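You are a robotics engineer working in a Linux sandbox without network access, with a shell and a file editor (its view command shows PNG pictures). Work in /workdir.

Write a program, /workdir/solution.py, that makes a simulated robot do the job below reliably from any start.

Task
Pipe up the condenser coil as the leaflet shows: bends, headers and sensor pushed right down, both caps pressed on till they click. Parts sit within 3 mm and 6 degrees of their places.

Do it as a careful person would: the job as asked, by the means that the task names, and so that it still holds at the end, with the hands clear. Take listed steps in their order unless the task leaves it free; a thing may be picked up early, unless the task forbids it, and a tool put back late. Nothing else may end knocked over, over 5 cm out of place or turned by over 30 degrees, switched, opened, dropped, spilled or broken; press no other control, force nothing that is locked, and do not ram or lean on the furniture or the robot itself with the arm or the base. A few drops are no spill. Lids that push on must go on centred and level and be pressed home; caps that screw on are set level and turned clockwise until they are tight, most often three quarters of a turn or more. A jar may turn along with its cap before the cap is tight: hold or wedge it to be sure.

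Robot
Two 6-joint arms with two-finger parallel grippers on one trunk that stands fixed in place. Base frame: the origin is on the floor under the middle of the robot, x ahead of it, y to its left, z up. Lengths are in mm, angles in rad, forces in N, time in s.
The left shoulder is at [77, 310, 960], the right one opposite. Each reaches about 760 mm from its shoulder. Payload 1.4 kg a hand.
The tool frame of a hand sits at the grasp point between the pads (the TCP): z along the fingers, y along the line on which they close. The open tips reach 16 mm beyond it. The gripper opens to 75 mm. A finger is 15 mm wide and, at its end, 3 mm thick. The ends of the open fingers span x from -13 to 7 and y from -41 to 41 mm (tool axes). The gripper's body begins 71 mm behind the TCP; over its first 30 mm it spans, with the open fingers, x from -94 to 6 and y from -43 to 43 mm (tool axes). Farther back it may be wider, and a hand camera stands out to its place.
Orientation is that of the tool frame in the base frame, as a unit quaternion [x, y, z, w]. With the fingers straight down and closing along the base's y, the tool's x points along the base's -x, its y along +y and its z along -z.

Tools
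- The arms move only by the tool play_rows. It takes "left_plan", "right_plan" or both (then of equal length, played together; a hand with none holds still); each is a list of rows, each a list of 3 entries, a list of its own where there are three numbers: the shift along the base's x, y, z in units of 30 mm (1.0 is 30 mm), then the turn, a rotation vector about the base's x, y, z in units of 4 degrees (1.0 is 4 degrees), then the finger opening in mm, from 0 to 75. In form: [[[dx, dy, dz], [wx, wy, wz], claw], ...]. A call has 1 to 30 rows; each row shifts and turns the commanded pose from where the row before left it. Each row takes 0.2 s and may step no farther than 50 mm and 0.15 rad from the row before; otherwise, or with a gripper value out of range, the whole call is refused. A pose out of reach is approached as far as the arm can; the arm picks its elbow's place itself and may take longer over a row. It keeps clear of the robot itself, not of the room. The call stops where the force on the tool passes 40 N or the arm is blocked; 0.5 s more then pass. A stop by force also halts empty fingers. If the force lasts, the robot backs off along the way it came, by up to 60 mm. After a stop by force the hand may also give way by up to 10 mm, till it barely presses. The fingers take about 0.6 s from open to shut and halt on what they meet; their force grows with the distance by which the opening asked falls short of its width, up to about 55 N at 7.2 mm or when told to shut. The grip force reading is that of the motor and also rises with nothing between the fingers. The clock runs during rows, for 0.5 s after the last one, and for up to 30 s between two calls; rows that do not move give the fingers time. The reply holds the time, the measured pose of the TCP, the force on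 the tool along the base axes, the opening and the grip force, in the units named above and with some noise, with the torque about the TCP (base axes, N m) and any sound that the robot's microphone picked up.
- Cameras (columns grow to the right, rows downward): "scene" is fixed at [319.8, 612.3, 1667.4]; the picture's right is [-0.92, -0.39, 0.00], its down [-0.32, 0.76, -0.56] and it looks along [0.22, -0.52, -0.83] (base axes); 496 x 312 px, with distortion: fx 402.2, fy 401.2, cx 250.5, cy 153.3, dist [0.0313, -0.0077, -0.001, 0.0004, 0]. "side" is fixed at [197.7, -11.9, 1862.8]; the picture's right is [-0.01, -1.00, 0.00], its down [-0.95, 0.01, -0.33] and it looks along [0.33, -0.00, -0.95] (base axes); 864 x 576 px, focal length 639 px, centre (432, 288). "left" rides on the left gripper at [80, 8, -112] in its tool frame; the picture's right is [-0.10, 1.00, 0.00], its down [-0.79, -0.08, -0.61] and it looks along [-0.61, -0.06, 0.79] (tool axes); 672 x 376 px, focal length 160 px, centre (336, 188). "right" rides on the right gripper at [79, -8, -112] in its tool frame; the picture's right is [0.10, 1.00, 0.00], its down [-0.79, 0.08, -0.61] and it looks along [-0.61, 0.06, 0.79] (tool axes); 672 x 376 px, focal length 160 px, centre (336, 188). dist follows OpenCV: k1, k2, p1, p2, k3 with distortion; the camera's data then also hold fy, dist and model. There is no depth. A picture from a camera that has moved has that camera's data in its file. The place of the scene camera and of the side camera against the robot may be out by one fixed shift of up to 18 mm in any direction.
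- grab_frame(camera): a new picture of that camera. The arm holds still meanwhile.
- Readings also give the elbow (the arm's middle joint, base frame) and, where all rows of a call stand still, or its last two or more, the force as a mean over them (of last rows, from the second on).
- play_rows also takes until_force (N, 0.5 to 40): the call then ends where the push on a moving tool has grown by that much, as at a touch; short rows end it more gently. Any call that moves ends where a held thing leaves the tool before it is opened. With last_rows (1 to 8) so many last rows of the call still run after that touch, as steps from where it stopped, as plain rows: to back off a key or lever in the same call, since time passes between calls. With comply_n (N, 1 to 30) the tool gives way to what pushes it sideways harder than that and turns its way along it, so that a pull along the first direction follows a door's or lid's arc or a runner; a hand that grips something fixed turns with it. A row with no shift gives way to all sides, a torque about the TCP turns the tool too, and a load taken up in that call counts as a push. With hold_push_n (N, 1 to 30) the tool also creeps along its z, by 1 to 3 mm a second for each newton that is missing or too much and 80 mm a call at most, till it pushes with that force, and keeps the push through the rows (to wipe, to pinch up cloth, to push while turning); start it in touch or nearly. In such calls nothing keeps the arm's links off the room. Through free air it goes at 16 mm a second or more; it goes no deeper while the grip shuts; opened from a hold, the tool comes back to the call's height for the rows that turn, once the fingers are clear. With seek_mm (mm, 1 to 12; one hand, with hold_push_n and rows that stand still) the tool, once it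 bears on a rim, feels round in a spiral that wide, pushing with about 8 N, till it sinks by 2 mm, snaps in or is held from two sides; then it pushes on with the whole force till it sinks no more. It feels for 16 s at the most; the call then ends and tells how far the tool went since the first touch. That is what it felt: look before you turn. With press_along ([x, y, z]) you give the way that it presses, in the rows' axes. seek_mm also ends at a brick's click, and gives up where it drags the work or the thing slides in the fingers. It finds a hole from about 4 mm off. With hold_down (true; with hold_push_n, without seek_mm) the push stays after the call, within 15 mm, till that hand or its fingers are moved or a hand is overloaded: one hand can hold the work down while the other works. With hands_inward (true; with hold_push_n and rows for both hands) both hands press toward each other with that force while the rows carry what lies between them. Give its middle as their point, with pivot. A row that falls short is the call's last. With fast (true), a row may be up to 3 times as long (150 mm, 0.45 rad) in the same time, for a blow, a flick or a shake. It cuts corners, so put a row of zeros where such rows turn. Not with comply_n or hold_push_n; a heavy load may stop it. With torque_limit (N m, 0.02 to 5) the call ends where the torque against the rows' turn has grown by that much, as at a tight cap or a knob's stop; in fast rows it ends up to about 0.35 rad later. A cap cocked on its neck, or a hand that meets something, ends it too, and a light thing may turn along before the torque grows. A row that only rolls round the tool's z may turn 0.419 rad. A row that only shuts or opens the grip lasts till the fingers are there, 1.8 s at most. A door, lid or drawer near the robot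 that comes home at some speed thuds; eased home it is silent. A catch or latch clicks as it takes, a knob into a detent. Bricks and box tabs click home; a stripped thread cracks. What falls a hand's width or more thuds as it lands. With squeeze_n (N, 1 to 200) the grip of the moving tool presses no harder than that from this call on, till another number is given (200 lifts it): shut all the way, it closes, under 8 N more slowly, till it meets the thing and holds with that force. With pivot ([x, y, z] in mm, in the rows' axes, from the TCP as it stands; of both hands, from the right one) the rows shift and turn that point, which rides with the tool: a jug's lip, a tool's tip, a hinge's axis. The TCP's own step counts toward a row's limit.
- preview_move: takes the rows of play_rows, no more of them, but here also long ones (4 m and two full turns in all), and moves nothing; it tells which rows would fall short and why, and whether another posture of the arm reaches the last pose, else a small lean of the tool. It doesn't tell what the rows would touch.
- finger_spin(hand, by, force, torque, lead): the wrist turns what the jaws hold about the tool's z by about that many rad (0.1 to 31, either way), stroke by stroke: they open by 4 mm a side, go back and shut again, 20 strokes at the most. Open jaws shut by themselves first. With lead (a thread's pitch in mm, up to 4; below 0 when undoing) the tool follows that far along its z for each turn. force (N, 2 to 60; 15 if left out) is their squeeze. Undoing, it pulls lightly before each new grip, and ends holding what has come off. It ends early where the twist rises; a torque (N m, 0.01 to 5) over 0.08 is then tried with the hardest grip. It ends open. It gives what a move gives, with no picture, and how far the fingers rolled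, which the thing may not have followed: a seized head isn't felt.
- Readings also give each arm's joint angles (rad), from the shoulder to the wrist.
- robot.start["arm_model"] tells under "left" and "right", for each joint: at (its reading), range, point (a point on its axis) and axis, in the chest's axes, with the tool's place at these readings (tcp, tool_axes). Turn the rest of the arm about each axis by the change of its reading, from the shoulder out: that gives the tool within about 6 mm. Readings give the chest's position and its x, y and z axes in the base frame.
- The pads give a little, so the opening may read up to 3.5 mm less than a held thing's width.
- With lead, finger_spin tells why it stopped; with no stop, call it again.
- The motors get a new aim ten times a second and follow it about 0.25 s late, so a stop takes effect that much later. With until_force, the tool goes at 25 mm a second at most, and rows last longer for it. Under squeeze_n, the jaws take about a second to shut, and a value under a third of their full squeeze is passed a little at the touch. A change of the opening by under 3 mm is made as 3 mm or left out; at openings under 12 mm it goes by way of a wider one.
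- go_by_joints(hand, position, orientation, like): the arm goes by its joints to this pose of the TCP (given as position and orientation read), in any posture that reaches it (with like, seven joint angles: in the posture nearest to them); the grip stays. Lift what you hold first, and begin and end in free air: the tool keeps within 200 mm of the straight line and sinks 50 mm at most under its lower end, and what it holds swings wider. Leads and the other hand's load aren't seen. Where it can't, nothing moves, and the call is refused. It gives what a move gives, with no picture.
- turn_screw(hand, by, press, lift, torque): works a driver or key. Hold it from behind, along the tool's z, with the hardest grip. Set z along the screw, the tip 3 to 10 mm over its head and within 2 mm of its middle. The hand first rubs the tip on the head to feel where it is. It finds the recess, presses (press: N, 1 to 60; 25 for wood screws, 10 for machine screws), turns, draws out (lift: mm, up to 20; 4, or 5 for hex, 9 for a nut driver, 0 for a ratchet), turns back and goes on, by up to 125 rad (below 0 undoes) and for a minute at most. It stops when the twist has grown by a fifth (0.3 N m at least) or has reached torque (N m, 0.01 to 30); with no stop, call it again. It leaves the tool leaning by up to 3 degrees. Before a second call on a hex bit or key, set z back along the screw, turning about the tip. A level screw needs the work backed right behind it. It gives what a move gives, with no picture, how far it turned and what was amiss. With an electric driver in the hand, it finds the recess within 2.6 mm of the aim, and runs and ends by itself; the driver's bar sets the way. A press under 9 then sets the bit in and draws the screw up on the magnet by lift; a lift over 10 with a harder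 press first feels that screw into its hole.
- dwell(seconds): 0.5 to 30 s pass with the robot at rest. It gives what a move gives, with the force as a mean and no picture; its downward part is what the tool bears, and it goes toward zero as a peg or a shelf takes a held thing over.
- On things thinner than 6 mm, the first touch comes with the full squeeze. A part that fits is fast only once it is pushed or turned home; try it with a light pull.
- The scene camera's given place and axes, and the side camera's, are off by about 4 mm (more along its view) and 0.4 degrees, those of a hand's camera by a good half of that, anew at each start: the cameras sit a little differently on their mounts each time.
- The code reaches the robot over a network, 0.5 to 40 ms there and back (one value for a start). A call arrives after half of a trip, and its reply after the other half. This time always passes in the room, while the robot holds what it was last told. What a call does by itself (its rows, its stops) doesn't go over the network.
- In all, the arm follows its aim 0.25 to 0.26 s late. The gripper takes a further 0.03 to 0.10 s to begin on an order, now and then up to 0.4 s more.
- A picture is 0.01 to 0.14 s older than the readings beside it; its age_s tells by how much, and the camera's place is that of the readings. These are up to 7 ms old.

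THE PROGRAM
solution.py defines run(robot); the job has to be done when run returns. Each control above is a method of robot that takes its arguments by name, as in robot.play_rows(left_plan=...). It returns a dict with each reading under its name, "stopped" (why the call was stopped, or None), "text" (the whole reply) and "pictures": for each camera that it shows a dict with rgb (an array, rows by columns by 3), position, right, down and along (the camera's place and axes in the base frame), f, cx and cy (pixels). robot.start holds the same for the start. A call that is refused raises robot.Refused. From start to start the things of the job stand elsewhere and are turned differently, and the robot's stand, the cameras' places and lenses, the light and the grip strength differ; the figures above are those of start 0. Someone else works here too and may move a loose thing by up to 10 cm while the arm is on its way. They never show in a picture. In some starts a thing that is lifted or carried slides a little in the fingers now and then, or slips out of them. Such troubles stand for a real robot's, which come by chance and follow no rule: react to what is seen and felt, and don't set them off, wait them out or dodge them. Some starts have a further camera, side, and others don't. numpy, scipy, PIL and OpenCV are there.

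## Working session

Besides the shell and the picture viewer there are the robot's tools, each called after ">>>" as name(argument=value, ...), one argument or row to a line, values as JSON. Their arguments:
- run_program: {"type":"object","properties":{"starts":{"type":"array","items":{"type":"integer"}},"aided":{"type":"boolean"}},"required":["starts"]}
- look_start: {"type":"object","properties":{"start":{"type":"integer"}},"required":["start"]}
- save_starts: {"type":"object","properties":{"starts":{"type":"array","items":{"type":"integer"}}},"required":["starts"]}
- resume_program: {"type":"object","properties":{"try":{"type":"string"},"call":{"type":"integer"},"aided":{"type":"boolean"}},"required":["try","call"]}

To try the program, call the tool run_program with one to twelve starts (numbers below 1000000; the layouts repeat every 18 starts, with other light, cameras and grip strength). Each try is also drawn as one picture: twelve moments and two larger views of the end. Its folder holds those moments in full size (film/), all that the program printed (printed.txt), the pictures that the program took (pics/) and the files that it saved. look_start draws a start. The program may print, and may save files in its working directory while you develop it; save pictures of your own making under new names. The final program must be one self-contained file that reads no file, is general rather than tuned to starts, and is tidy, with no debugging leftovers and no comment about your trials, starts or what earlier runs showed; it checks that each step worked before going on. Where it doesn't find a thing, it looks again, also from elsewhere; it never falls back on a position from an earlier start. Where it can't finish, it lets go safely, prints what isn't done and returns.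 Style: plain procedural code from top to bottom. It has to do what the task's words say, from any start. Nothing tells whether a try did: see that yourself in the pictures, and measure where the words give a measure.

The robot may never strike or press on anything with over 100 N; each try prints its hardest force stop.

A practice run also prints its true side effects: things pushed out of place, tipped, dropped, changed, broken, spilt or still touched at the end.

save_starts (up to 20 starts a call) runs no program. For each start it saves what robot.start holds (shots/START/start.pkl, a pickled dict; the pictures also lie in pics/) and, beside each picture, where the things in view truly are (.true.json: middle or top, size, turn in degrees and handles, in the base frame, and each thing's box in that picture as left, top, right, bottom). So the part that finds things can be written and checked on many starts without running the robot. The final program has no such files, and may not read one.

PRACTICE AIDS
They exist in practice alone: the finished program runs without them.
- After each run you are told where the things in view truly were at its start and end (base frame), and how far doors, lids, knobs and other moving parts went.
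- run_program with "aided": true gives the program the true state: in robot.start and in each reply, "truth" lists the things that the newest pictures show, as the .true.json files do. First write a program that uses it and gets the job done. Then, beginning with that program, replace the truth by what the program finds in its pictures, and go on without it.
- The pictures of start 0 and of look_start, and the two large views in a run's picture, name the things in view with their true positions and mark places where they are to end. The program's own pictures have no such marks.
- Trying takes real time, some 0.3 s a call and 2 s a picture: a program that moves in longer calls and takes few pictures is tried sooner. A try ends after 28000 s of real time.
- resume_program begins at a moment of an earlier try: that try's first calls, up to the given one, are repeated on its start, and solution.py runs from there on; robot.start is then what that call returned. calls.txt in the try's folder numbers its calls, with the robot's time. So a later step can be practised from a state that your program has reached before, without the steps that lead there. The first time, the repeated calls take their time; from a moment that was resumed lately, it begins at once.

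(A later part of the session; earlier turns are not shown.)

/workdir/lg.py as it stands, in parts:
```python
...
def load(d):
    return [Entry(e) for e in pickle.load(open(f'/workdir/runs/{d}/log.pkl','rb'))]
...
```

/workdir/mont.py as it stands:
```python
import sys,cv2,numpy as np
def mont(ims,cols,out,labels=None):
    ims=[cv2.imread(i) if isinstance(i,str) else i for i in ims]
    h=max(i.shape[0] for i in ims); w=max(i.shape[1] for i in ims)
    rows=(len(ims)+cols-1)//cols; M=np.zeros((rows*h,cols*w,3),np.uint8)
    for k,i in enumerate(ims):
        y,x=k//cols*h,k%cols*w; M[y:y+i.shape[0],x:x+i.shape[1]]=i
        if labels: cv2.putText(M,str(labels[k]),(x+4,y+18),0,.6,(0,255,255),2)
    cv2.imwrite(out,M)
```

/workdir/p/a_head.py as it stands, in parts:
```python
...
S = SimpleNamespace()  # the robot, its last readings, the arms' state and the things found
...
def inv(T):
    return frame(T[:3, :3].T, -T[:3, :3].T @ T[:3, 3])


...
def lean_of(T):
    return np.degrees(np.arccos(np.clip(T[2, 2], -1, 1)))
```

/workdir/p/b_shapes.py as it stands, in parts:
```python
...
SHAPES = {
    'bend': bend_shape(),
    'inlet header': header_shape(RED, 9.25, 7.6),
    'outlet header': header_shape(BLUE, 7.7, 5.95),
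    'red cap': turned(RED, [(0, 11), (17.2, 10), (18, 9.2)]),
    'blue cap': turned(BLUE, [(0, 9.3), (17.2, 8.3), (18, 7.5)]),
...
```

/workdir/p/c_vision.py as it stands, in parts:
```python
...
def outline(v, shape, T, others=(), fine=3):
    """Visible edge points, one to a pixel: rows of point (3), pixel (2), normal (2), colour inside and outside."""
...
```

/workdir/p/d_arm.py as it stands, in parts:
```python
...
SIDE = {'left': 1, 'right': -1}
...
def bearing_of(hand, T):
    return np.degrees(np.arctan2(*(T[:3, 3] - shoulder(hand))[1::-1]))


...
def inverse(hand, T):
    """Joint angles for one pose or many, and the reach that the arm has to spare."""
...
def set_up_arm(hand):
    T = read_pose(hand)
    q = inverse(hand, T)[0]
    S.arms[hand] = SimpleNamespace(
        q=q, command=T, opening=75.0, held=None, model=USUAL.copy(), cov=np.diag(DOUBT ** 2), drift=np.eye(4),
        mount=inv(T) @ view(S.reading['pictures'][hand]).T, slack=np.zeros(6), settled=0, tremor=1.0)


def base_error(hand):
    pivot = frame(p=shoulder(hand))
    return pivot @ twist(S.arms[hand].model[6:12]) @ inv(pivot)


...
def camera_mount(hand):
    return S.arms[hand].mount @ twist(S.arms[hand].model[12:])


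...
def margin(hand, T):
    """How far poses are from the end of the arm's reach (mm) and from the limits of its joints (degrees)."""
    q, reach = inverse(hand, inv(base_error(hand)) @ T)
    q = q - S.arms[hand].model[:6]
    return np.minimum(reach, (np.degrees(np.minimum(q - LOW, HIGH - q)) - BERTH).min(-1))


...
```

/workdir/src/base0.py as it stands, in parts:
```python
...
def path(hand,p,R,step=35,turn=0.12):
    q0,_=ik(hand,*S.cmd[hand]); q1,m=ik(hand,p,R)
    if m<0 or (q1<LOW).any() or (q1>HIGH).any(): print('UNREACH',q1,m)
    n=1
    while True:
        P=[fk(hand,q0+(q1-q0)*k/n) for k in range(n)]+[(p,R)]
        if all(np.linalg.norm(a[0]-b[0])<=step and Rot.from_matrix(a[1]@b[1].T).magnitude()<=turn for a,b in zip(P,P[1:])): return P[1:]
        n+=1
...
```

```bash
cd /workdir; grep -n -A200 "PLAN.*inlet header" runs/045_start296/notes.txt | cut -c1-220 | head -230
```

```text
315:PLAN 925s  inlet header left 82 [782. 328. 746.] lean 0 tilt 72 cant 0 15.8 31.8 margin [ 9. 23.] gap [ 2. 12.] sight 1.0 
316-    found 0.88 489 [-3.68 -2.56 -0.29  0.23 -0.27  0.27]
317-    settle [ 1.14 -2.71  2.37]
318-    refit 0.36 293 0.83 636 [-8.55 -3.64 -0.38 -0.18  0.08 -0.05]
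319-    found 0.83 636 [-12.26  -2.34  -1.68  -0.41   0.41  -0.26]
320-inlet header: a pose is out of reach 942.9 []
321-    survey [] inl 0.51 0.77 out 0.56 0.84 red 0.89 0.83 blu 0.89 0.97 sen 0.79 0.86
322:PLAN 1008s  inlet header left 80 [783. 329. 746.] lean 0 tilt 72 cant 0 15.8 31.8 margin [10. 23.] gap [ 2. 12.] sight 1.0 
323-    found 0.91 501 [-2.79 -2.05  0.31  0.2  -0.42  0.66]
324-    settle [0.03 1.79 1.49]
325-    refit 0.46 359 0.8 612 [-4.7  -2.37 -0.26  0.04  0.1  -0.28]
326-    found 0.8 612 [-8.47 -1.72 -1.82 -0.32  0.35 -0.29]
327-inlet header: a pose is out of reach 1029.1 []
328-    survey [] inl 0.52 0.77 out 0.57 0.84 red 0.89 0.86 blu 0.89 0.96 sen 0.80 0.85
329:PLAN 1094s  inlet header left 80 [783. 329. 746.] lean 0 tilt 72 cant 0 15.8 31.8 margin [10. 23.] gap [ 2. 12.] sight 1.0 
330-    found 0.91 514 [-3.7  -1.89  0.19  0.33 -0.36  0.69]
331-    settle [-0.67 -0.54 -3.11]
332-    refit 0.38 297 0.81 618 [-5.92 -3.09 -0.2  -0.23  0.1  -0.29]
333-    found 0.81 618 [-9.45 -2.55 -1.9  -0.59  0.38 -0.35]
334-inlet header: a pose is out of reach 1114.9 []
335-    survey [] inl 0.51 0.76 out 0.56 0.85 red 0.89 0.84 blu 0.88 0.96 sen 0.80 0.87
336:PLAN 1180s  inlet header left 78 [783. 329. 746.] lean 0 tilt 72 cant 0 15.8 31.8 margin [10. 23.] gap [ 2. 12.] sight 1.0 
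337-    found 0.9 495 [-2.6  -1.52  0.    0.18 -0.41  0.5 ]
338-    settle [0.58 1.8  2.34]
339-    refit 0.33 258 0.83 622 [-0.46 -0.99 -6.73 -0.08 -0.6  -0.3 ]
340-    found 0.83 622 [-4.6  -2.   -7.85 -0.15 -0.37 -0.25]
341-inlet header: the arm is held up 1207.5 []
342-    survey [] inl 0.58 0.67 out 0.57 0.85 red 0.87 0.84 blu 0.89 0.93 sen 0.79 0.73
343:PLAN 1273s  inlet header left 143 [771. 329. 745.] lean 0 tilt 72 cant 0 15.8 31.8 margin [26. 13.] gap [ 4. 12.] sight 1.0 
344-    found 0.81 535 [ 0.15 -2.77 -1.54 -0.19  0.02  0.33]
345-inlet header: the arm is held up 1296.3 []
346-    survey [] inl 0.60 0.76 out 0.57 0.85 red 0.88 0.90 blu 0.89 0.95 sen 0.80 0.85
347:PLAN 1362s  inlet header left 75 [771. 329. 746.] lean 0 tilt 72 cant 0 15.8 31.8 margin [26. 14.] gap [ 2. 12.] sight 1.0 
348-    found 0.89 554 [-0.65 -0.83 -0.18  0.24 -0.04  0.52]
349-    settle [-2.51 -1.62 -7.21]
350-    settle [ 0.38 -0.2   0.1 ]
351-    found 0.78 597 [-0.39  0.03 -1.99 -0.09  0.06 -0.15]
352-    settle [0.35 0.69 2.62]
353-    settle [-0.46 -0.24  1.09]
354-    found 0.77 602 [-0.38 -0.46 -0.63 -0.08  0.04 -0.05]
355-    aside [1.51 0.58 1.53]
356-    settle [-0.59 -1.23 -2.35]
357-    settle [-0.57 -0.39 -3.79]
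358-    settle [ 0.29  1.45 -1.3 ]
359-    found 0.74 567 [ 0.12  0.2   0.02 -0.01  0.03 -0.06]
360-    aside [-0.82 -0.97 -1.19]
361-    grip 15.2 15.8
362-    settle [ -6.14   0.86 -19.7 ]
363-    settle [ 0.02 -1.2  -0.23]
364-    lack 6.0
365-    held False [0. 0. 0.] 0.7 611 [-0.39 -1.36  0.01 -0.52  0.36 -0.43] 15.2
366-    slid 0.71 609 False [ 1.22 -0.25 -0.04] [-0.4   0.31 -0.4 ]
367-    aim [-1.33  0.57]
368-    settle [-0.31 -1.81  4.45]
369-    held False [0. 0. 0.] 0.74 626 [-0.54 -1.7   0.2  -0.65  0.47 -0.33] 15.2
370-    hover [-0.2  -1.75 13.91] [1.83 2.64] 2.22
371-    settle [ 1.06 -0.63  1.61]
372-    settle [-0.99 -1.34 -0.17]
373-    settle [ 0.67 -1.15  2.57]
374-    held False [0. 0. 0.] 0.71 576 [-0.35 -1.43  0.16 -0.42  0.27 -0.44] 14.9
375-    slid 0.71 577 False [ 1.27 -0.24  0.11] [-0.29  0.22 -0.45]
376-    hover [ 0.33 -0.86  2.41] [-0.14 -0.19] 1.03
377-    sunk [2.59 1.03 9.96] [-1.12  0.15]
378-    sunk [2.57 1.41 1.77] [-1.11 -0.19]
379-    held False [0. 0. 0.] 0.62 446 [-1.26 -2.9   0.36 -1.32  0.47 -0.5 ] 14.9
380-    slid 0.6 429 False [ 1.11 -0.23 -0.05] [-0.71  0.38 -0.66]
381-    centred [4.32 1.04 1.19] [-1.68  0.02] 4.49
382-    seen inlet header 1 False 0.13 83 [-0.09 -0.2   1.38] [-1.81  1.57]
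383-    seen inlet header 1 False 0.12 76 [-0.1  -1.43  0.48] [-0.07  0.85]
384-inlet header: the part is not seen in its seat 1474.1 []
385-    doubtful inlet header 0.49 0.36 [730.48  97.36 742.86]
386-    doubtful inlet header 0.56 0.44 [730.34  97.78 743.02]
387-    survey [('inlet header', 1)] out 0.58 0.84 red 0.91 0.73 blu 0.92 0.98 sen 0.83 0.87
388-    maybe inlet header 0.64 [748.03  92.82 768.47]
389-    stray inlet header 0.66 411 [751.59  85.04 752.53] [-0.09 -0.39  0.92] flat 0.58 326
390-inlet header: the part is out of reach 1583.4 []
391-    STOP out of reach, approached as far as the arm can: row 19 (row 19: joint 4 at its end (1 is at the shoulder); short by 5.0 mm and 0.017 rad)
392-right_positi
393-    doubtful inlet header 0.49 0.2 [741.52  98.02 747.42]
394-    doubtful inlet header 0.56 0.23 [741.47  98.18 747.58]
395-    survey [('inlet header', 1)] out 0.58 0.84 red 0.91 0.79 blu 0.92 0.96 sen 0.82 0.85
396-    maybe inlet header 0.64 [750.7   92.55 763.88]
397-    stray inlet header 0.62 399 [751.02  86.9  754.6 ] [-0.06 -0.39  0.92] flat 0.55 342
398-    maybe inlet header 0.63 [727.8   96.97 823.18]
399-    stray inlet header 0.86 1007 [697.54 103.7  841.55] [-0.    0.01  1.  ] flat 0.86 1014
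400-PLAN 1752s  outlet header right 108 [ 686. -225.  745.] lean 0 tilt 52 cant 0 12.7 28.7 margin [30. 35.] gap [ 6. 12.] sight 1.0 
401-    found 0.93 464 [-0.74  0.14 -0.08  0.1   0.18 -0.15]
402-    settle [ 0.24  0.37 -2.66]
403-    found 0.91 616 [-0.02  0.04  0.53  0.09 -0.13 -0.06]
404-    settle [1.34 0.96 1.63]
405-    settle [0.57 0.39 3.35]
406-    settle [-0.63  1.86  1.15]
407-    settle [-0.95 -0.24 -1.63]
408-    found 0.88 634 [ 0.17  1.09  0.12 -0.06 -0.17  0.1 ]
409-    aside [-0.65  1.86 -1.12]
410-    grip 11.6 12.7
411-    settle [-2.16 -0.36 -3.01]
412-    held True [1.14 0.09 0.2 ] 0.82 495 [-0.21 -0.58  0.06  0.02  0.31  0.87] 11.6
413-    aim [-1.68 -0.99]
414-    settle [-1.8  -1.61 -0.9 ]
415-    held True [ 0.1  -0.28  0.14] 0.82 519 [-0.3  -0.45  0.14  0.07  0.29  0.93] 11.6
416-    hover [-1.75 -1.46  9.49] [ 1.31 -0.63] 2.71
417-    settle [-2.02 -0.3  -5.3 ]
418-    settle [ 0.03 -1.17 -0.61]
419-    settle [-0.54  0.02 -2.63]
420-    held True [ 0.65 -0.44  0.  ] 0.81 487 [-0.09 -0.38  0.2   0.11  0.1   1.22] 11.6
421-    hover [-1.82  0.48 -2.26] [0.38 0.01] 2.11
422-    sunk [-0.92 -1.34  4.57] [-0.15  0.06]
423-    sunk [-0.44 -0.74  0.96] [-0.43 -0.14]
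424-    held True [ 0.35 -0.57 -0.15] 0.79 377 [-0.02 -0.81 -0.03  0.04  0.31  1.2 ] 11.6
425-    centred [-0.24 -0.12  0.46] [-0.23  0.14] 0.62
426-    seen outlet header 1 True 0.76 302 [-0.28 -0.23  0.73] [0.06 0.2 ]
427-PLAN 1846s  blue cap right 122 [ 720. -347.  740.] lean 0 tilt 48 cant 0 18 34 margin [52. 32.] gap [4. 8.] sight 1.0 
428-    found 1.0 123 [-1.12 -0.47 -0.08  0.   -0.   -0.  ]
429-    settle [1.61 2.81 7.26]
430-    settle [ 0.87 -0.14  3.44]
431-    found 0.98 93 [ 0.54  0.87 -0.43 -0.01  0.01  0.01]
432-    settle [-1.35  0.35 -0.31]
433-    found 0.98 80 [ 0.37 -0.96  0.03  0.01 -0.   -0.03]
434-    aside [-0.7  -1.46  1.3 ]
435-    grip 16.8 18
436-    settle [ 1.09 -0.08  0.35]
437-    held True [0.41 0.15 0.25] 0.59 35 [ 0.13 -0.58  0.3   0.01  0.05  0.03] 16.8
438-    slid 0.6 34 False [ 0.31 -0.39  0.33] [-0.07  0.02  0.04]
439-    aim [-1.22 -0.68]
440-    settle [ 0.28  0.61 -0.95]
441-    held True [-0.45 -0.34  0.19] 0.62 39 [ 0.18 -0.57  0.13  0.15  0.37  0.05] 16.8
442-    slid 0.62 40 False [ 0.43 -0.43  0.13] [0.13 0.34 0.05]
443-    hover [0.67 0.06 9.33] [ 0.17 -0.09] 0.67
444-    settle [-1.11 -0.8  -0.73]
445-    settle [ 1.03 -1.62  3.76]
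446-    settle [ 0.1  -1.63 -3.63]
447-    held True [-0.15 -0.18  0.06] 0.75 43 [-0.18 -0.16 -0.78 -0.03 -0.65 -0.01] 16.8
448-    hover [-1.04 -1.02 -4.04] [-0.69 -0.08] 1.45
449-    settle [ 0.84 -0.24  2.35]
450-    held True [-0.42  0.05  0.15] 0.89 56 [ 0.24 -0.51 -0.14  0.22  1.08  0.04] 16.8
451-    hover [1.13 0.15 3.87] [1.3 0.5] 1.14
452-    sunk [-1.6  -0.82  9.62] [-0.14 -0.07]
453-    sunk [-1.45 -0.2   3.6 ] [-0.18  0.01]
454-    held True [-0.58 -0.09  0.18] 0.85 51 [ 0.07 -0.07 -0.43 -0.42  0.75 -0.  ] 16.8
455-    centred [0.54 0.27 0.94] [-1.    0.23] 0.61
456-    thrust 16 [-4.4   0.95 -2.48] []
457-    thrust 20 [-5.19  2.19 -2.7 ] []
458-    thrust 25 [-6.55  0.56 -4.15] ['heard: snap']
459-    seen outlet header 1 True 0.84 342 [ 0.07 -0.24  0.34] [0.07 0.14]
460-PLAN 1941s  sensor right 122 [ 576. -291.  740.] lean 0 tilt 49 cant 0 15.7 41.7 margin [60. 38.] gap [12.  0.] sight 1.0 
461-    found 0.93 132 [-0.58 -0.95  0.34 -0.09  0.01 -0.  ]
462-    settle [-0.72  0.8   0.77]
463-    found 0.83 107 [ 0.03  0.95 -0.48 -0.03  0.03 -0.02]
464-    settle [-0.49  0.35 -0.6 ]
465-    found 0.81 100 [ 0.43  0.43 -0.38  0.03  0.01 -0.01]
466-    aside [-0.43  0.19  1.07]
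467-    grip 14.9 15.7
468-    settle [ 0.01  0.18 -0.62]
469-    held True [-0.2  -0.27  0.16] 0.79 76 [ 0.16 -0.11 -0.06  0.74  0.43 -0.  ] 14.9
470-    aim [-1.71 -0.54]
471-    settle [-0.97 -1.6  -1.96]
472-    held True [-0.03  0.38  0.13] 0.84 82 [ 0.13 -0.12  0.01  0.93  0.15 -0.01] 14.9
473-    hover [-1.76 -1.2   7.45] [ 0.27 -0.38] 2.13
474-    settle [0.63 1.84 2.49]
475-    settle [ 0.43 -1.08  0.03]
476-    settle [-0.24 -0.85 -0.36]
477-    held True [-0.11 -0.48  0.12] 0.78 75 [ 0.16 -0.16 -0.04  0.74  0.45 -0.01] 14.9
478-    hover [-0.29 -1.66  0.38] [0.2  0.23] 1.69
479-    settle [0.99 0.9  1.55]
480-    settle [-1.15 -0.2  -4.91]
481-    settle [ 2.21 -0.42  2.76]
482-    held True [-0.23  0.13  0.04] 0.77 75 [ 0.09 -0.14  0.    0.75  0.43 -0.05] 14.9
483-    hover [1.48 0.4  3.58] [-0.52 -0.13] 1.53
484-    settle [0.97 0.41 1.23]
485-    held True [0.29 0.24 0.15] 0.8 79 [ 0.12 -0.22  0.02  0.66  0.2  -0.03] 14.9
486-    hover [0.2  0.5  1.48] [-0.38 -0.04] 0.54
487-    sunk [ 0.28 -0.01 17.93] [-0.38 -0.33]
488-    sunk [ 0.15 -0.33 13.92] [-0.55 -0.2 ]
489-    held True [-0.34  0.37 -0.14] 0.83 80 [ 0.13 -0.11  0.05  0.84  0.25 -0.01] 14.9
490-    centred [-0.02  0.69 14.01] [-0.11 -0.07] 0.69
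491-    nudged 0.42 [ 0.55 -1.58  2.41]
492-    nudged 1.31 [ 0.69  1.33 -5.82]
493-    held True [ 0.1  -0.88  0.04] 0.76 73 [ 0.24 -0.23 -0.07  0.66  0.62 -0.  ] 14.9
494-    pushed [0.94 1.15 0.58] [-0.1   0.35]
495-    thrust 12 [ 0.98 -3.52 -2.8 ] []
496-    seen sensor 1 True 0.93 121 [-0.07  0.16  0.29] [0.39 0.83]
497-    seen bend 3 True 0.98 370 [0.06 0.19 0.89] [ 0.3  -0.18]
498-    seen bend 3 True 0.88 160 [-0.03 -0.06  1.22] [0.12 0.39]
499-    seen bend 3 True 0.88 244 [ 0.11 -0.01  0.81] [0.26 0.99]
500-    seen bend 3 True 0.79 89 [-0.02 -0.08  1.03] [-0.07 -0.77]
501-    seen bend 3 True 0.87 337 [-0.3  -0.04  1.14] [1.21 0.49]
502-    seen bend 3 True 0.91 346 [-0.67  0.23  0.91] [ 1.39 -0.39]
503-    seen bend 3 True 0.86 332 [0.18 0.23 1.14] [-0.97 -0.03]
504-    seen bend 3 True 0.9 155 [-0.19 -0.12  0.62] [ 0.2 -0.6]
505-    seen bend 3 True 0.89 155 [0.35 0.08 1.01] [ 0.31 -0.51]
506-    seen bend 3 True 0.91 223 [-0.07 -0.57  0.54] [-1.86 -0.1 ]
507-    seen outlet header 3 True 0.79 1024 [ 0.2  -0.13  0.45] [-0.01 -0.09]
508-    seen sensor 3 True 0.91 309 [-0.17 -0.26  0.86] [-0.28  0.27]
509-not done: step 11 (inlet header), step 13 (red cap)
510-time 2117.2
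```

```bash
cd /workdir; cat > t63.py <<'EOF'
from lg import *
import builtins,os
print=builtins.print
st=pickle.load(open('shots/0/start.pkl','rb')); S.robot=SimpleNamespace(start=st); S.reading=st; S.arms={}
for h in SIDE: set_up_arm(h)
rows=[]
for d in sorted(os.listdir('runs')):
  if d[:3] not in sys.argv[1:] or not os.path.exists(f'runs/{d}/log.pkl'): continue
  L=load(d); off=None
  for e in L:
    if e.get('truth'):
        c=[a for a in e['truth'] if 'condenser' in a['name'] or a['name'].startswith('coil')]
        if c and off is None: off=e['coil'][:2,3]-np.array(c[0]['centre'][:2]); nm=c[0]['name']
  if off is None:
    print(d,'no coil',set(a['name'] for e in L if e.get('truth') for a in e['truth'])); continue
  for e in L:
    if e['tag']=='pre' and e.get('truth'):
        T=e['Tp']; key={'bend':'coil bend','red cap':'red header cap','blue cap':'blue header cap','sensor':'coil sensor'}.get(e['kind'],e['kind'])
        t=[a for a in e['truth'] if key in a['name']]
        if not t: continue
        a=min(t,key=lambda a:np.linalg.norm(np.array(a['centre'][:2])+off-T[:2,3]))
        best=None
        for h in SIDE:
            S.arms[h].model=e['models'][h]
            W=e['T']@inv(camera_mount(h)); q,r=inverse(h,inv(base_error(h))@W)
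            m=margin(h,W)
            if best is None or (m>-8 and (best[0]<-8 or (T[1,3]>0)==(h=='left'))): best=(m,h,r,W)
        m,h,r,W=best
        b=np.radians(bearing_of(h,W)); err=T[:2,3]-off-np.array(a['centre'][:2])
        rows.append((d,e['time'],e['kind'],h,r,err@[np.cos(b),np.sin(b)],err@[-np.sin(b),np.cos(b)],180-lean_of(W),T[2,3]))
for r in rows:
    if r[4]<12 : print(r[0],r[1],r[2][:6],r[3],'reach %.1f radial %.1f side %.1f tilt %.0f z %.0f'%r[4:])
R=np.array([r[4:6] for r in rows])
for a,b in ((-5,4),(4,6),(6,9),(9,12),(12,16),(16,24),(24,40),(40,80),(80,400)):
    k=(R[:,0]>=a)&(R[:,0]<b); print(a,b,k.sum(),np.percentile(R[k,1],[5,25,50,75,95]) if k.any() else '')
EOF
python3 t63.py 035 043 045 | tail -150
```

```text
035_start255 no coil {'yellow coil sensor', 'inlet header', 'bend holder block', 'sensor holder block', 'copper coil bend', 'blue header cap', 'outlet header', 'red header cap', 'header holder block'}
035_start260 no coil {'yellow coil sensor', 'inlet header', 'bend holder block', 'sensor holder block', 'copper coil bend', 'blue header cap', 'outlet header', 'red header cap', 'header holder block'}
035_start261 no coil {'yellow coil sensor', 'inlet header', 'bend holder block', 'sensor holder block', 'copper coil bend', 'blue header cap', 'outlet header', 'red header cap', 'header holder block'}
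035_start263 no coil {'yellow coil sensor', 'inlet header', 'bend holder block', 'sensor holder block', 'copper coil bend', 'blue header cap', 'outlet header', 'red header cap', 'header holder block'}
035_start265 no coil {'yellow coil sensor', 'inlet header', 'bend holder block', 'sensor holder block', 'copper coil bend', 'blue header cap', 'outlet header', 'red header cap', 'header holder block'}
043_start260 no coil {'yellow coil sensor', 'inlet header', 'bend holder block', 'sensor holder block', 'copper coil bend', 'blue header cap', 'outlet header', 'red header cap', 'header holder block'}
043_start270 no coil {'yellow coil sensor', 'inlet header', 'bend holder block', 'sensor holder block', 'copper coil bend', 'blue header cap', 'outlet header', 'red header cap', 'header holder block'}
043_start280 no coil {'yellow coil sensor', 'inlet header', 'bend holder block', 'sensor holder block', 'copper coil bend', 'blue header cap', 'outlet header', 'red header cap', 'header holder block'}
043_start282 no coil {'yellow coil sensor', 'inlet header', 'bend holder block', 'sensor holder block', 'copper coil bend', 'blue header cap', 'outlet header', 'red header cap', 'header holder block'}
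045_start291 no coil {'yellow coil sensor', 'inlet header', 'bend holder block', 'sensor holder block', 'copper coil bend', 'blue header cap', 'outlet header', 'red header cap', 'header holder block'}
045_start300 no coil {'yellow coil sensor', 'inlet header', 'bend holder block', 'sensor holder block', 'copper coil bend', 'blue header cap', 'outlet header', 'red header cap', 'header holder block'}
035_start256 899.8 outlet right reach 4.2 radial 225.5 side -33.3 tilt 56 z 744
035_start256 906.3 outlet right reach 8.0 radial 224.5 side -35.7 tilt 56 z 745
035_start266 1136.7 outlet right reach 8.0 radial 233.7 side -137.2 tilt 60 z 746
035_start266 1142.9 outlet right reach 11.9 radial 231.5 side -140.6 tilt 60 z 745
035_start266 1675.2 blue c left reach 6.9 radial 267.4 side 22.9 tilt 47 z 922
043_start277 1225.1 outlet right reach 10.7 radial 285.8 side 51.3 tilt 72 z 744
045_start260 828.3 inlet  left reach 5.0 radial 300.5 side -2.4 tilt 74 z 745
045_start260 848.3 inlet  left reach 3.9 radial 309.8 side -2.9 tilt 72 z 743
045_start260 933.0 inlet  left reach 7.1 radial 300.6 side -1.9 tilt 73 z 746
045_start260 939.2 inlet  left reach 4.3 radial 317.3 side -2.4 tilt 72 z 752
045_start260 1021.7 inlet  left reach 6.6 radial 301.2 side -2.9 tilt 73 z 746
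045_start260 1041.2 inlet  left reach 6.1 radial 306.5 side -1.5 tilt 72 z 743
045_start260 1057.9 inlet  left reach 0.4 radial 307.7 side -3.3 tilt 72 z 752
045_start260 1142.5 inlet  left reach 10.2 radial 298.1 side -2.0 tilt 73 z 746
045_start260 1152.9 inlet  left reach 8.2 radial 301.6 side -1.8 tilt 72 z 745
045_start260 1162.5 inlet  left reach 5.4 radial 305.0 side -2.2 tilt 72 z 743
045_start260 1166.8 inlet  left reach 2.9 radial 325.6 side -1.8 tilt 73 z 751
045_start260 1249.0 inlet  left reach 9.4 radial 300.0 side -1.7 tilt 73 z 746
045_start260 1255.1 inlet  left reach 7.5 radial 303.0 side -2.0 tilt 72 z 744
045_start260 1260.8 inlet  left reach 6.1 radial 306.5 side -1.9 tilt 72 z 743
045_start260 1276.7 inlet  left reach 2.1 radial 319.0 side -1.0 tilt 72 z 737
045_start260 1360.9 inlet  left reach 8.5 radial 298.8 side -1.8 tilt 73 z 746
045_start260 1367.2 inlet  left reach 7.9 radial 303.0 side -1.8 tilt 72 z 745
045_start260 1372.8 inlet  left reach 4.2 radial 307.4 side -1.8 tilt 73 z 743
045_start260 1385.2 inlet  left reach 0.8 radial 330.1 side -1.2 tilt 72 z 745
045_start260 1476.6 inlet  left reach 10.7 radial 300.0 side -1.4 tilt 72 z 745
045_start260 1490.0 inlet  left reach 9.6 radial 301.5 side -1.3 tilt 72 z 743
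045_start277 1249.3 outlet right reach 12.0 radial 284.4 side 50.8 tilt 71 z 745
045_start277 1266.7 outlet right reach 11.8 radial 284.5 side 51.4 tilt 72 z 744
045_start292 907.7 inlet  left reach 3.6 radial 228.9 side -8.0 tilt 73 z 747
045_start292 926.2 inlet  left reach 6.7 radial 225.5 side -13.5 tilt 72 z 745
045_start292 944.2 inlet  left reach 3.5 radial 229.1 side -10.9 tilt 72 z 744
045_start292 1033.7 inlet  left reach 6.4 radial 225.7 side -10.4 tilt 71 z 745
045_start292 1065.9 inlet  left reach 6.9 radial 226.5 side -13.6 tilt 72 z 745
045_start292 1081.8 inlet  left reach 3.9 radial 229.5 side -11.0 tilt 72 z 745
045_start292 1168.8 inlet  left reach 2.9 radial 233.2 side -8.1 tilt 72 z 753
045_start292 1187.6 inlet  left reach 7.6 radial 225.6 side -13.5 tilt 72 z 746
045_start292 1205.8 inlet  left reach 6.2 radial 226.2 side -12.4 tilt 72 z 744
045_start292 1221.8 inlet  left reach 5.0 radial 227.4 side -13.1 tilt 72 z 744
045_start292 1237.8 inlet  left reach 3.3 radial 228.3 side -12.9 tilt 72 z 742
045_start296 936.8 inlet  left reach 7.2 radial 299.9 side 2.3 tilt 74 z 745
045_start296 942.9 inlet  left reach 4.0 radial 312.3 side 3.0 tilt 72 z 744
045_start296 1023.0 inlet  left reach 7.2 radial 299.6 side 0.8 tilt 73 z 746
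045_start296 1029.1 inlet  left reach 4.9 radial 308.2 side 2.0 tilt 72 z 744
045_start296 1108.8 inlet  left reach 6.6 radial 300.0 side 1.0 tilt 73 z 746
045_start296 1114.9 inlet  left reach 4.3 radial 309.8 side 3.1 tilt 71 z 744
045_start296 1193.8 inlet  left reach 7.8 radial 299.3 side 2.4 tilt 74 z 746
045_start296 1200.0 inlet  left reach 4.4 radial 304.2 side 3.2 tilt 72 z 738
-5 4 10 [228.54 229.2  270.46 316.72 328.1 ]
4 6 10 [226.35 301.39 306.18 309.37 315.05]
6 9 20 [225.48 226.39 299.44 301.31 306.5 ]
9 12 8 [250.05 284.51 291.96 299.97 300.99]
12 16 24 [223.58 225.11 254.33 284.22 300.41]
16 24 27 [225.34 231.22 233.49 252.31 292.18]
24 40 47 [ 74.34 228.42 257.39 294.49 302.12]
40 80 100 [ 52.87  99.26 237.13 285.32 307.54]
80 400 492 [-52.64  27.3   57.7  167.26 282.8 ]
```

```bash
cd /workdir; cat > t64.py <<'EOF'
from lg import *
import builtins
print=builtins.print
d=sys.argv[1]; ims=[];names=[]
for e in load(d):
    if e['tag']=='pre' and any(abs(e['time']-float(t))<0.3 for t in sys.argv[2:]):
        v=e['v']; T=e['Tp']; im=cv2.resize(v.rgb[...,::-1],None,fx=1.4,fy=1.4,interpolation=cv2.INTER_CUBIC)
        o=outline(v,SHAPES[e['kind']],T,[])
        for p in o[::2,3:5]: cv2.circle(im,tuple(int(x) for x in (p+.5)*1.4),0,(0,255,0),-1)
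        ims.append(im); names.append('%.0f'%e['time']); print(e['time'],v.T[:3,3],T[:3,3],[(a['centre'],a['yaw'],a['tilt']) for a in e['truth'] if e['kind'] in a['name']])
mont(ims,2,'v/a.png',names)
EOF
python3 t64.py 045_start260 1360.9 1367.2 1372.8 1385.2; grep -n -A12 "PLAN 13[0-9][0-9]s" runs/045_start260/notes.txt | cut -c1-200; awk '$0 ~ /13[5-8][0-9]\./' runs/045_start260/calls.txt | cut -c1-200 | head -30
```

```text
1360.9 [651.6  310.2  865.18] [792.12 341.42 746.15] [([776.0, 340.0, 793.0], -13.0, 0)]
1367.2 [651.73 306.74 814.9 ] [796.27 340.95 745.12] [([776.0, 340.0, 793.0], -13.0, 0)]
1372.8 [656.77 305.98 787.37] [800.71 340.74 742.87] [([776.0, 340.0, 793.0], -13.0, 0)]
1385.2 [659.67 306.6  784.37] [820.38 342.62 745.37] [([773.0, 340.0, 793.0], -13.0, 0)]
332:PLAN 1342s  inlet header left 69 [789. 340. 745.] lean 0 tilt 72 cant 0 15.8 31.8 margin [12. 13.] gap [ 2. 12.] sight 1.0 
333-    found 0.87 433 [-2.31 -1.81  0.97  0.05 -0.36  0.41]
334-    settle [0.48 0.39 2.47]
335-    found 0.72 523 [-4.16 -0.43 -1.01 -0.02  0.24 -0.07]
336-    settle [ 1.42 -0.55  2.1 ]
337-    found 0.76 559 [-4.38 -0.75 -2.25 -0.03  0.17  0.16]
338-    aside [ 3.27 -0.55  4.27]
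339-    settle [-0.64 -0.43 -4.07]
340-    settle [ 2.57 -0.96 14.16]
341-    settle [-0.11  0.98 -0.19]
342-    refit 0.26 192 0.78 494 [-17.77  -6.06   1.62  -0.09   0.29  -0.31]
343-    found 0.78 494 [-18.81  -6.06   2.47  -0.21   0.41  -0.28]
344-    aside [-7.08 -4.26 17.32]
465 1360.9 s play_rows
466 1360.9 s grab_frame
467 1367.2 s play_rows
468 1367.2 s grab_frame
469 1372.8 s play_rows
470 1372.8 s grab_frame
471 1377.2 s play_rows
472 1381.1 s play_rows
473 1385.2 s play_rows
474 1385.3 s grab_frame
```

View /workdir/v/a.png

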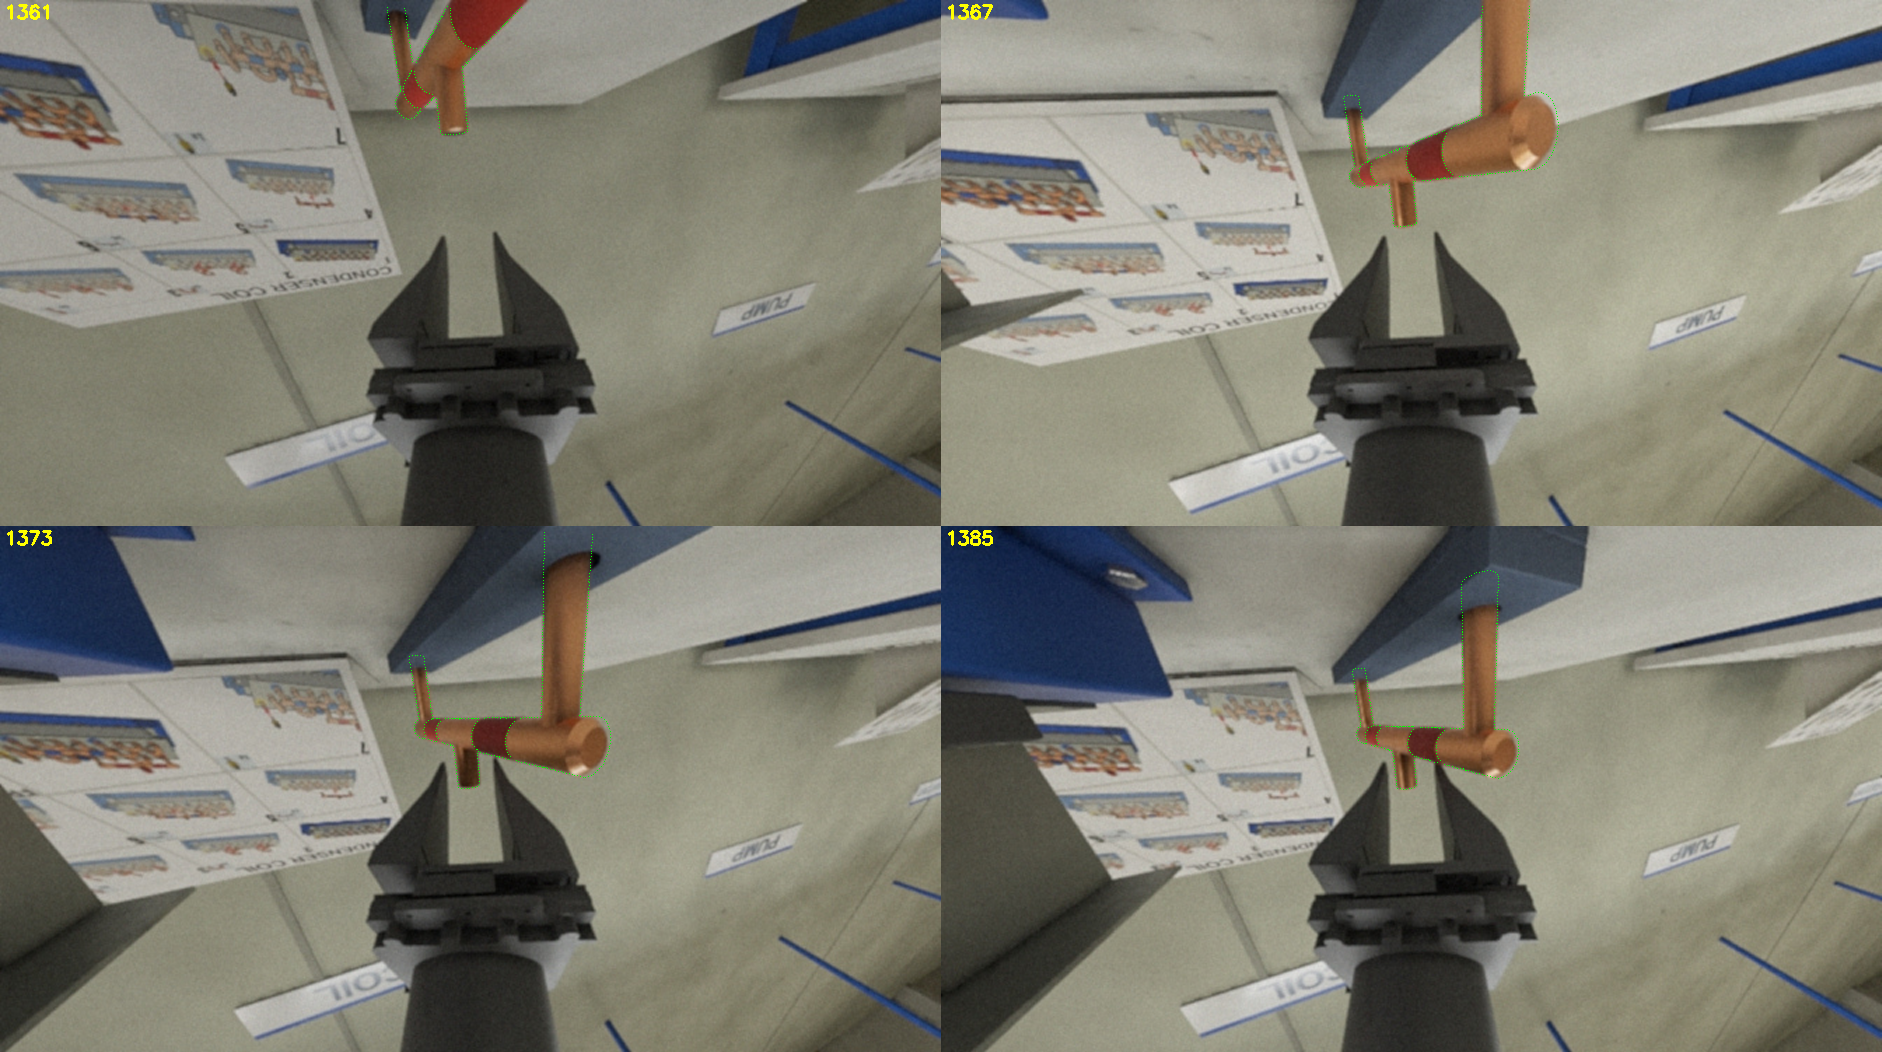

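```bash
cd /workdir; cat p/x12.py p/x11.py p/x11a.py t17.py; cat runs/042_start254/notes.txt | head -40 | cut -c1-250; grep -h "^PLAN" runs/04[35]*/notes.txt | awk '{s=$0; sub(/.*margin \[ */,"",s); split(s,a,/[. ]+/); if (a[1]+0<18 || a[2]+0<18) print}' | cut -c1-170
```

```text
def series(hand,tag):
    out=[]; arm=S.arms[hand]
    for k in range(4):
        v=glance(hand)
        f=fit([v],COIL,S.coil,spread(8,8,8,2,2,2),(8,6,4,3,2,1.5,1.5),standing())
        true=S.coil@inv(f.T)@v.T@inv(camera_mount(hand))
        out.append((true[:3,3],tool_pose(hand)[:3,3],f.score))
        if k==0: 
            for _ in range(5): S.robot.grab_frame(camera='scene') if 0 else None
        if k<3: take_reading(S.robot.play_rows(**{hand+'_plan':[[[0,0,0],[0,0,0],arm.opening]]}))
    print(tag,'true',*[(o[0]-out[-1][0]).round(1) for o in out[:-1]],'read',*[(o[1]-out[-1][1]).round(1) for o in out[:-1]],'gap',(out[-1][0]-out[-1][1]).round(1),[round(float(o[2]),2) for o in out])
def run(robot):
    set_up(robot)
    for hand in SIDE:
        use(hand); s=SIDE[hand]; x,y=S.coil[:2,3]
        for T in survey_poses(hand,False)[:3]:
            travel(hand,T,40); look(hand)
        for T in survey_poses(hand,False)[:2]:
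            travel(hand,T,40); series(hand,'survey')
        for dx,dy,tilt in ((33,90,52),(-33,60,40),(33,-20,56)):
            travel(hand,pointing(450,s*200,800,0,30))
            T=pointing(x+dx,y+s*dy,885,0,tilt)
            travel(hand,raised(hand,T,45)); series(hand,'travel')
            settle(hand,up(9)@T,PAD,3); series(hand,'settle')
            glide(hand,T); series(hand,'glide')
            travel(hand,raised(hand,T,45))
    use(None)
x_quiet=1
def resumed(robot,done,only=None):
    jobs=[]
    try:
        grab=robot.grab_frame; start=dict(robot.start); start['pictures']={}
        for c in ('scene','side','left','right'):
            try: start['pictures'][c]=grab(camera=c)['pictures'][c]
            except Exception: pass
        class Wrap:
            def __getattr__(self,n): return start if n=='start' else getattr(robot,n)
            def grab_frame(self,**k):
                r=grab(**k); S.truth=r.get('truth'); return r
        set_up(Wrap()); every=list_jobs()
        for k in done:
            j=every[k]; j.part=new_part(j.kind,j.seat); j.part.seated=j.part.done=j.entered=True
        jobs+=[j for k,j in enumerate(every) if only is None or k in only or k in done]
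        work(jobs)
        use(None)
    finally:
        dump(); print('done',''.join(str(int(finished(j))) for j in jobs),S.reading['time'])
def run(robot): resumed(robot,[0,1],[2])
from t25 import *
import lg,os
lg.print=lambda *a,**k: builtins.print(*a,**k)
print=builtins.print; FARS={0:'blue cap',3:'blue cap',5:'red cap blue cap',7:'red cap',12:'blue cap',14:'red cap blue cap'}
for s in map(int,sys.argv[1:]):
    jobs=full(s); S.reading['time']=0
    if os.environ.get('BAD'):
        for h in SIDE: S.arms[h].model[3]-=np.radians(4.2); S.arms[h].model[6]-=float(os.environ['BAD'])
    print('==',s,S.coil[:2,3]); t0=time.time()
    for j in jobs:
      for k in range(3):
        parts=[p for p in S.parts if p.kind==j.kind and not p.done]; t=time.time()
        o=None if j.on and j.kind in FARS.get(s,'') else choose(parts,j)
        if not o: j.kind in FARS.get(s,'') or print('NO PLAN',j.kind); parts[0].T=j.seat; parts[0].done=parts[0].seated=True; break
        pts=gripper_points(o.grasp.opening)
        T=o.part.T@o.grasp.T; target=o.targets[(fitness(o.hand,np.array(o.targets)@o.grasp.T,relief([o.part]),pts)-[ASKEW*lean_of(t) for t in o.targets]).argmax()]; U=target@o.grasp.T
        m=margin(o.hand,np.array([T,U])); g=clearance(relief(taking=[o.part]),np.array([T,U]),pts)
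        if k or lean_of(target)>1 or not o.direct or m.min()<10 or g.min()<2 or in_sight(relief(taking=[o.part]),T[None],PAD)[0]<.6 or ('header' in j.kind and o.grasp.flaw>10): print(k,'%.0fs'%(time.time()-t),round(o.grasp.flaw),end=' '); say_plan(o)
        o.part.T=j.seat if o.direct else target; o.part.done=o.part.seated=o.direct; j.set_down=not o.direct
        if o.direct: break
    print('   %.0fs'%(time.time()-t0))
PLAN 65s  bend left 90 [466. 151. 746.] lean 0 tilt 54 cant 0 50.8 66.8 margin [15. 29.] gap [4. 4.] sight 1.0 
PLAN 1105s  red cap left 94 [706. 321. 740.] lean 0 tilt 54 cant 0 21.3 37.3 margin [44. 12.] gap [4. 8.] sight 1.0 
PLAN 65s  bend left 78 [513. 171. 746.] lean 0 tilt 52 cant 0 50.8 66.8 margin [17. 24.] gap [4. 2.] sight 1.0 
PLAN 158s  bend right 89 [ 490. -206.  747.] lean 0 tilt 56 cant 0 50.8 66.8 margin [13. 23.] gap [4. 4.] sight 1.0 
PLAN 903s  inlet header left 82 [787. 341. 745.] lean 0 tilt 72 cant 0 15.8 31.8 margin [ 9. 23.] gap [ 2. 12.] sight 1.0 
PLAN 1013s  inlet header left 93 [796. 355. 745.] lean 0 tilt 76 cant 0 15.8 31.8 margin [ 8. 21.] gap [ 4. 12.] sight 1.0 
PLAN 1102s  inlet header left 96 [796. 355. 745.] lean 0 tilt 76 cant 0 15.8 31.8 margin [13. 15.] gap [ 4. 12.] sight 1.0 
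PLAN 1196s  inlet header left 96 [798. 353. 745.] lean 0 tilt 76 cant 0 15.8 31.8 margin [11. 15.] gap [ 4. 12.] sight 1.0 
PLAN 1303s  inlet header left 92 [798. 353. 745.] lean 0 tilt 76 cant 0 15.8 31.8 margin [11. 15.] gap [ 4. 12.] sight 1.0 
PLAN 1390s  inlet header left 90 [798. 354. 745.] lean 0 tilt 76 cant 0 15.8 31.8 margin [ 6. 21.] gap [ 4. 12.] sight 1.0 
PLAN 1484s  inlet header left 83 [798. 352. 745.] lean 0 tilt 76 cant 0 15.8 31.8 margin [12. 15.] gap [ 4. 12.] sight 1.0 
PLAN 1580s  inlet header left 94 [798. 352. 745.] lean 0 tilt 76 cant 0 15.8 31.8 margin [12. 15.] gap [ 4. 12.] sight 1.0 
PLAN 1682s  inlet header left 139 [799. 352. 745.] lean 0 tilt 76 cant 0 15.8 31.8 margin [11. 15.] gap [ 4. 12.] sight 1.0 
PLAN 1768s  inlet header left 103 [798. 352. 745.] lean 0 tilt 76 cant 0 15.8 31.8 margin [ 7. 21.] gap [ 4. 12.] sight 1.0 
PLAN 175s  bend right 79 [ 454. -163.  746.] lean 0 tilt 56 cant 0 50.8 66.8 margin [13. 12.] gap [4. 4.] sight 1.0 
PLAN 674s  bend right 80 [469. -38. 746.] lean 0 tilt 60 cant 0 12.7 28.7 margin [28. 12.] gap [6. 6.] sight 1.0 
PLAN 860s  inlet header left 158 [586. 295. 746.] lean 0 tilt 64 cant 0 15.8 31.8 margin [17. 25.] gap [ 4. 12.] sight 1.0 
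PLAN 1155s  red cap left 100 [712. 364. 740.] lean 0 tilt 52 cant 0 21.3 37.3 margin [23. 11.] gap [4. 8.] sight 1.0 
PLAN 65s  bend left 91 [486. 152. 746.] lean 0 tilt 50 cant 0 50.8 66.8 margin [16. 27.] gap [4. 4.] sight 1.0 
PLAN 174s  bend right 73 [ 516. -224.  747.] lean 0 tilt 55 cant 0 50.8 66.8 margin [ 9. 23.] gap [4. 2.] sight 1.0 
PLAN 1022s  inlet header left 156 [601. 342. 745.] lean 0 tilt 72 cant 0 15.8 31.8 margin [15. 20.] gap [ 4. 12.] sight 1.0 
PLAN 1203s  outlet header right 79 [ 744. -212.  746.] lean 0 tilt 72 cant 0 12.7 28.7 margin [13.  5.] gap [ 6. 12.] sight 1.0 
PLAN 143s  bend right 92 [ 532. -216.  746.] lean 0 tilt 50 cant 0 50.8 66.8 margin [20. 17.] gap [4. 4.] sight 1.0 
PLAN 1214s  blue cap right 115 [ 725. -299.  743.] lean 0 tilt 48 cant 0 18 34 margin [14. 43.] gap [6. 8.] sight 1.0 
PLAN 64s  bend left 77 [513. 171. 746.] lean 0 tilt 52 cant 0 50.8 66.8 margin [17. 24.] gap [4. 2.] sight 1.0 
PLAN 141s  bend right 89 [ 490. -206.  747.] lean 0 tilt 57 cant 0 50.8 66.8 margin [12. 26.] gap [4. 4.] sight 1.0 
PLAN 817s  inlet header left 82 [787. 340. 745.] lean 0 tilt 72 cant 0 15.8 31.8 margin [ 8. 23.] gap [ 2. 12.] sight 1.0 
PLAN 914s  inlet header left 80 [787. 341. 746.] lean 0 tilt 72 cant 0 15.8 31.8 margin [ 9. 23.] gap [ 2. 12.] sight 1.0 
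PLAN 1005s  inlet header left 80 [787. 341. 745.] lean 0 tilt 72 cant 0 15.8 31.8 margin [ 9. 23.] gap [ 2. 12.] sight 1.0 
PLAN 1126s  inlet header left 57 [790. 340. 745.] lean 0 tilt 72 cant 0 15.8 31.8 margin [12. 13.] gap [ 2. 12.] sight 1.0 
PLAN 1233s  inlet header left 62 [790. 340. 745.] lean 0 tilt 72 cant 0 15.8 31.8 margin [12. 13.] gap [ 2. 12.] sight 1.0 
PLAN 1342s  inlet header left 69 [789. 340. 745.] lean 0 tilt 72 cant 0 15.8 31.8 margin [12. 13.] gap [ 2. 12.] sight 1.0 
PLAN 1452s  inlet header left 66 [787. 340. 745.] lean 0 tilt 72 cant 0 15.8 31.8 margin [14. 13.] gap [ 2. 12.] sight 1.0 
PLAN 1608s  inlet header left 120 [421. 274. 741.] lean 0 tilt 60 cant 0 15.8 31.8 margin [13. 23.] gap [ 4. 12.] sight 1.0 
PLAN 1779s  red cap left 73 [618. 311. 740.] lean 0 tilt 54 cant 0 21.3 37.3 margin [65.  9.] gap [4. 8.] sight 1.0 
PLAN 63s  bend left 92 [486. 152. 747.] lean 0 tilt 50 cant 0 50.8 66.8 margin [16. 27.] gap [4. 4.] sight 1.0 
PLAN 159s  bend right 73 [ 516. -224.  747.] lean 0 tilt 55 cant 0 50.8 66.8 margin [ 9. 23.] gap [4. 2.] sight 1.0 
PLAN 1025s  inlet header left 156 [601. 342. 745.] lean 0 tilt 68 cant 0 15.8 31.8 margin [13. 22.] gap [ 4. 12.] sight 1.0 
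PLAN 1224s  outlet header right 78 [ 744. -212.  746.] lean 0 tilt 72 cant 0 12.7 28.7 margin [13.  5.] gap [ 6. 12.] sight 1.0 
PLAN 1369s  red cap left 115 [723. 416. 740.] lean 0 tilt 52 cant 0 21.3 37.3 margin [22. 16.] gap [4. 8.] sight 1.0 
PLAN 380s  bend right 68 [ 487. -220.  747.] lean 0 tilt 40 cant 0 50.8 66.8 margin [28. 11.] gap [2. 4.] sight 1.0 
PLAN 1105s  red cap left 25 [550. 228. 741.] lean 0 tilt 56 cant 0 21.3 37.3 margin [52. 12.] gap [2. 8.] sight 1.0 ASKEW 2
PLAN 1284s  sensor right 128 [ 472. -408.  741.] lean 0 tilt 49 cant 0 15.7 41.7 margin [51. 10.] gap [8. 2.] sight 1.0 
PLAN 64s  bend left 97 [520. 275. 746.] lean 0 tilt 42 cant 0 50.8 66.8 margin [13. 31.] gap [4. 4.] sight 1.0 
PLAN 160s  bend left 91 [520. 233. 747.] lean 0 tilt 54 cant 0 50.8 66.8 margin [12. 24.] gap [4. 4.] sight 1.0 
PLAN 504s  bend right 99 [ 525. -191.  741.] lean 0 tilt 48 cant 0 50.8 66.8 margin [30. 15.] gap [4. 4.] sight 1.0 
PLAN 896s  inlet header left 88 [758. 384. 746.] lean 0 tilt 72 cant 0 15.8 31.8 margin [8. 9.] gap [ 4. 12.] sight 1.0 
PLAN 1017s  inlet header left 85 [757. 384. 746.] lean 0 tilt 72 cant 0 15.8 31.8 margin [8. 9.] gap [ 4. 12.] sight 1.0 
PLAN 1154s  inlet header left 94 [756. 384. 746.] lean 0 tilt 72 cant 0 15.8 31.8 margin [8. 9.] gap [ 4. 12.] sight 1.0 
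PLAN 1318s  outlet header right 156 [ 678. -169.  745.] lean 0 tilt 60 cant 0 12.7 28.7 margin [16. 44.] gap [ 6. 12.] sight 1.0 
PLAN 236s  bend right 91 [ 485. -144.  746.] lean 0 tilt 52 cant 0 50.8 66.8 margin [17. 24.] gap [4. 4.] sight 1.0 
PLAN 948s  inlet header left 159 [607. 317. 746.] lean 0 tilt 64 cant 0 15.8 31.8 margin [17. 26.] gap [ 4. 12.] sight 1.0 
PLAN 1406s  blue cap right 119 [ 740. -274.  742.] lean 0 tilt 48 cant 0 18 34 margin [17. 33.] gap [6. 8.] sight 1.0 
PLAN 64s  bend left 77 [509. 159. 746.] lean 0 tilt 52 cant 0 50.8 66.8 margin [17. 25.] gap [4. 2.] sight 1.0 
PLAN 148s  bend right 90 [ 485. -218.  747.] lean 0 tilt 57 cant 0 50.8 66.8 margin [12. 25.] gap [4. 4.] sight 1.0 
PLAN 925s  inlet header left 82 [782. 328. 746.] lean 0 tilt 72 cant 0 15.8 31.8 margin [ 9. 23.] gap [ 2. 12.] sight 1.0 
PLAN 1008s  inlet header left 80 [783. 329. 746.] lean 0 tilt 72 cant 0 15.8 31.8 margin [10. 23.] gap [ 2. 12.] sight 1.0 
PLAN 1094s  inlet header left 80 [783. 329. 746.] lean 0 tilt 72 cant 0 15.8 31.8 margin [10. 23.] gap [ 2. 12.] sight 1.0 
PLAN 1180s  inlet header left 78 [783. 329. 746.] lean 0 tilt 72 cant 0 15.8 31.8 margin [10. 23.] gap [ 2. 12.] sight 1.0 
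PLAN 1273s  inlet header left 143 [771. 329. 745.] lean 0 tilt 72 cant 0 15.8 31.8 margin [26. 13.] gap [ 4. 12.] sight 1.0 
PLAN 1362s  inlet header left 75 [771. 329. 746.] lean 0 tilt 72 cant 0 15.8 31.8 margin [26. 14.] gap [ 2. 12.] sight 1.0 
PLAN 240s  bend left 91 [368. 242. 740.] lean 0 tilt 55 cant 0 50.8 66.8 margin [24. 10.] gap [4. 4.] sight 1.0 
PLAN 1097s  inlet header left 145 [685. 363. 745.] lean 0 tilt 72 cant 0 15.8 31.8 margin [32. 12.] gap [ 4. 12.] sight 0.9 cat: runs/042_start254/notes.txt: No such file or directory
```

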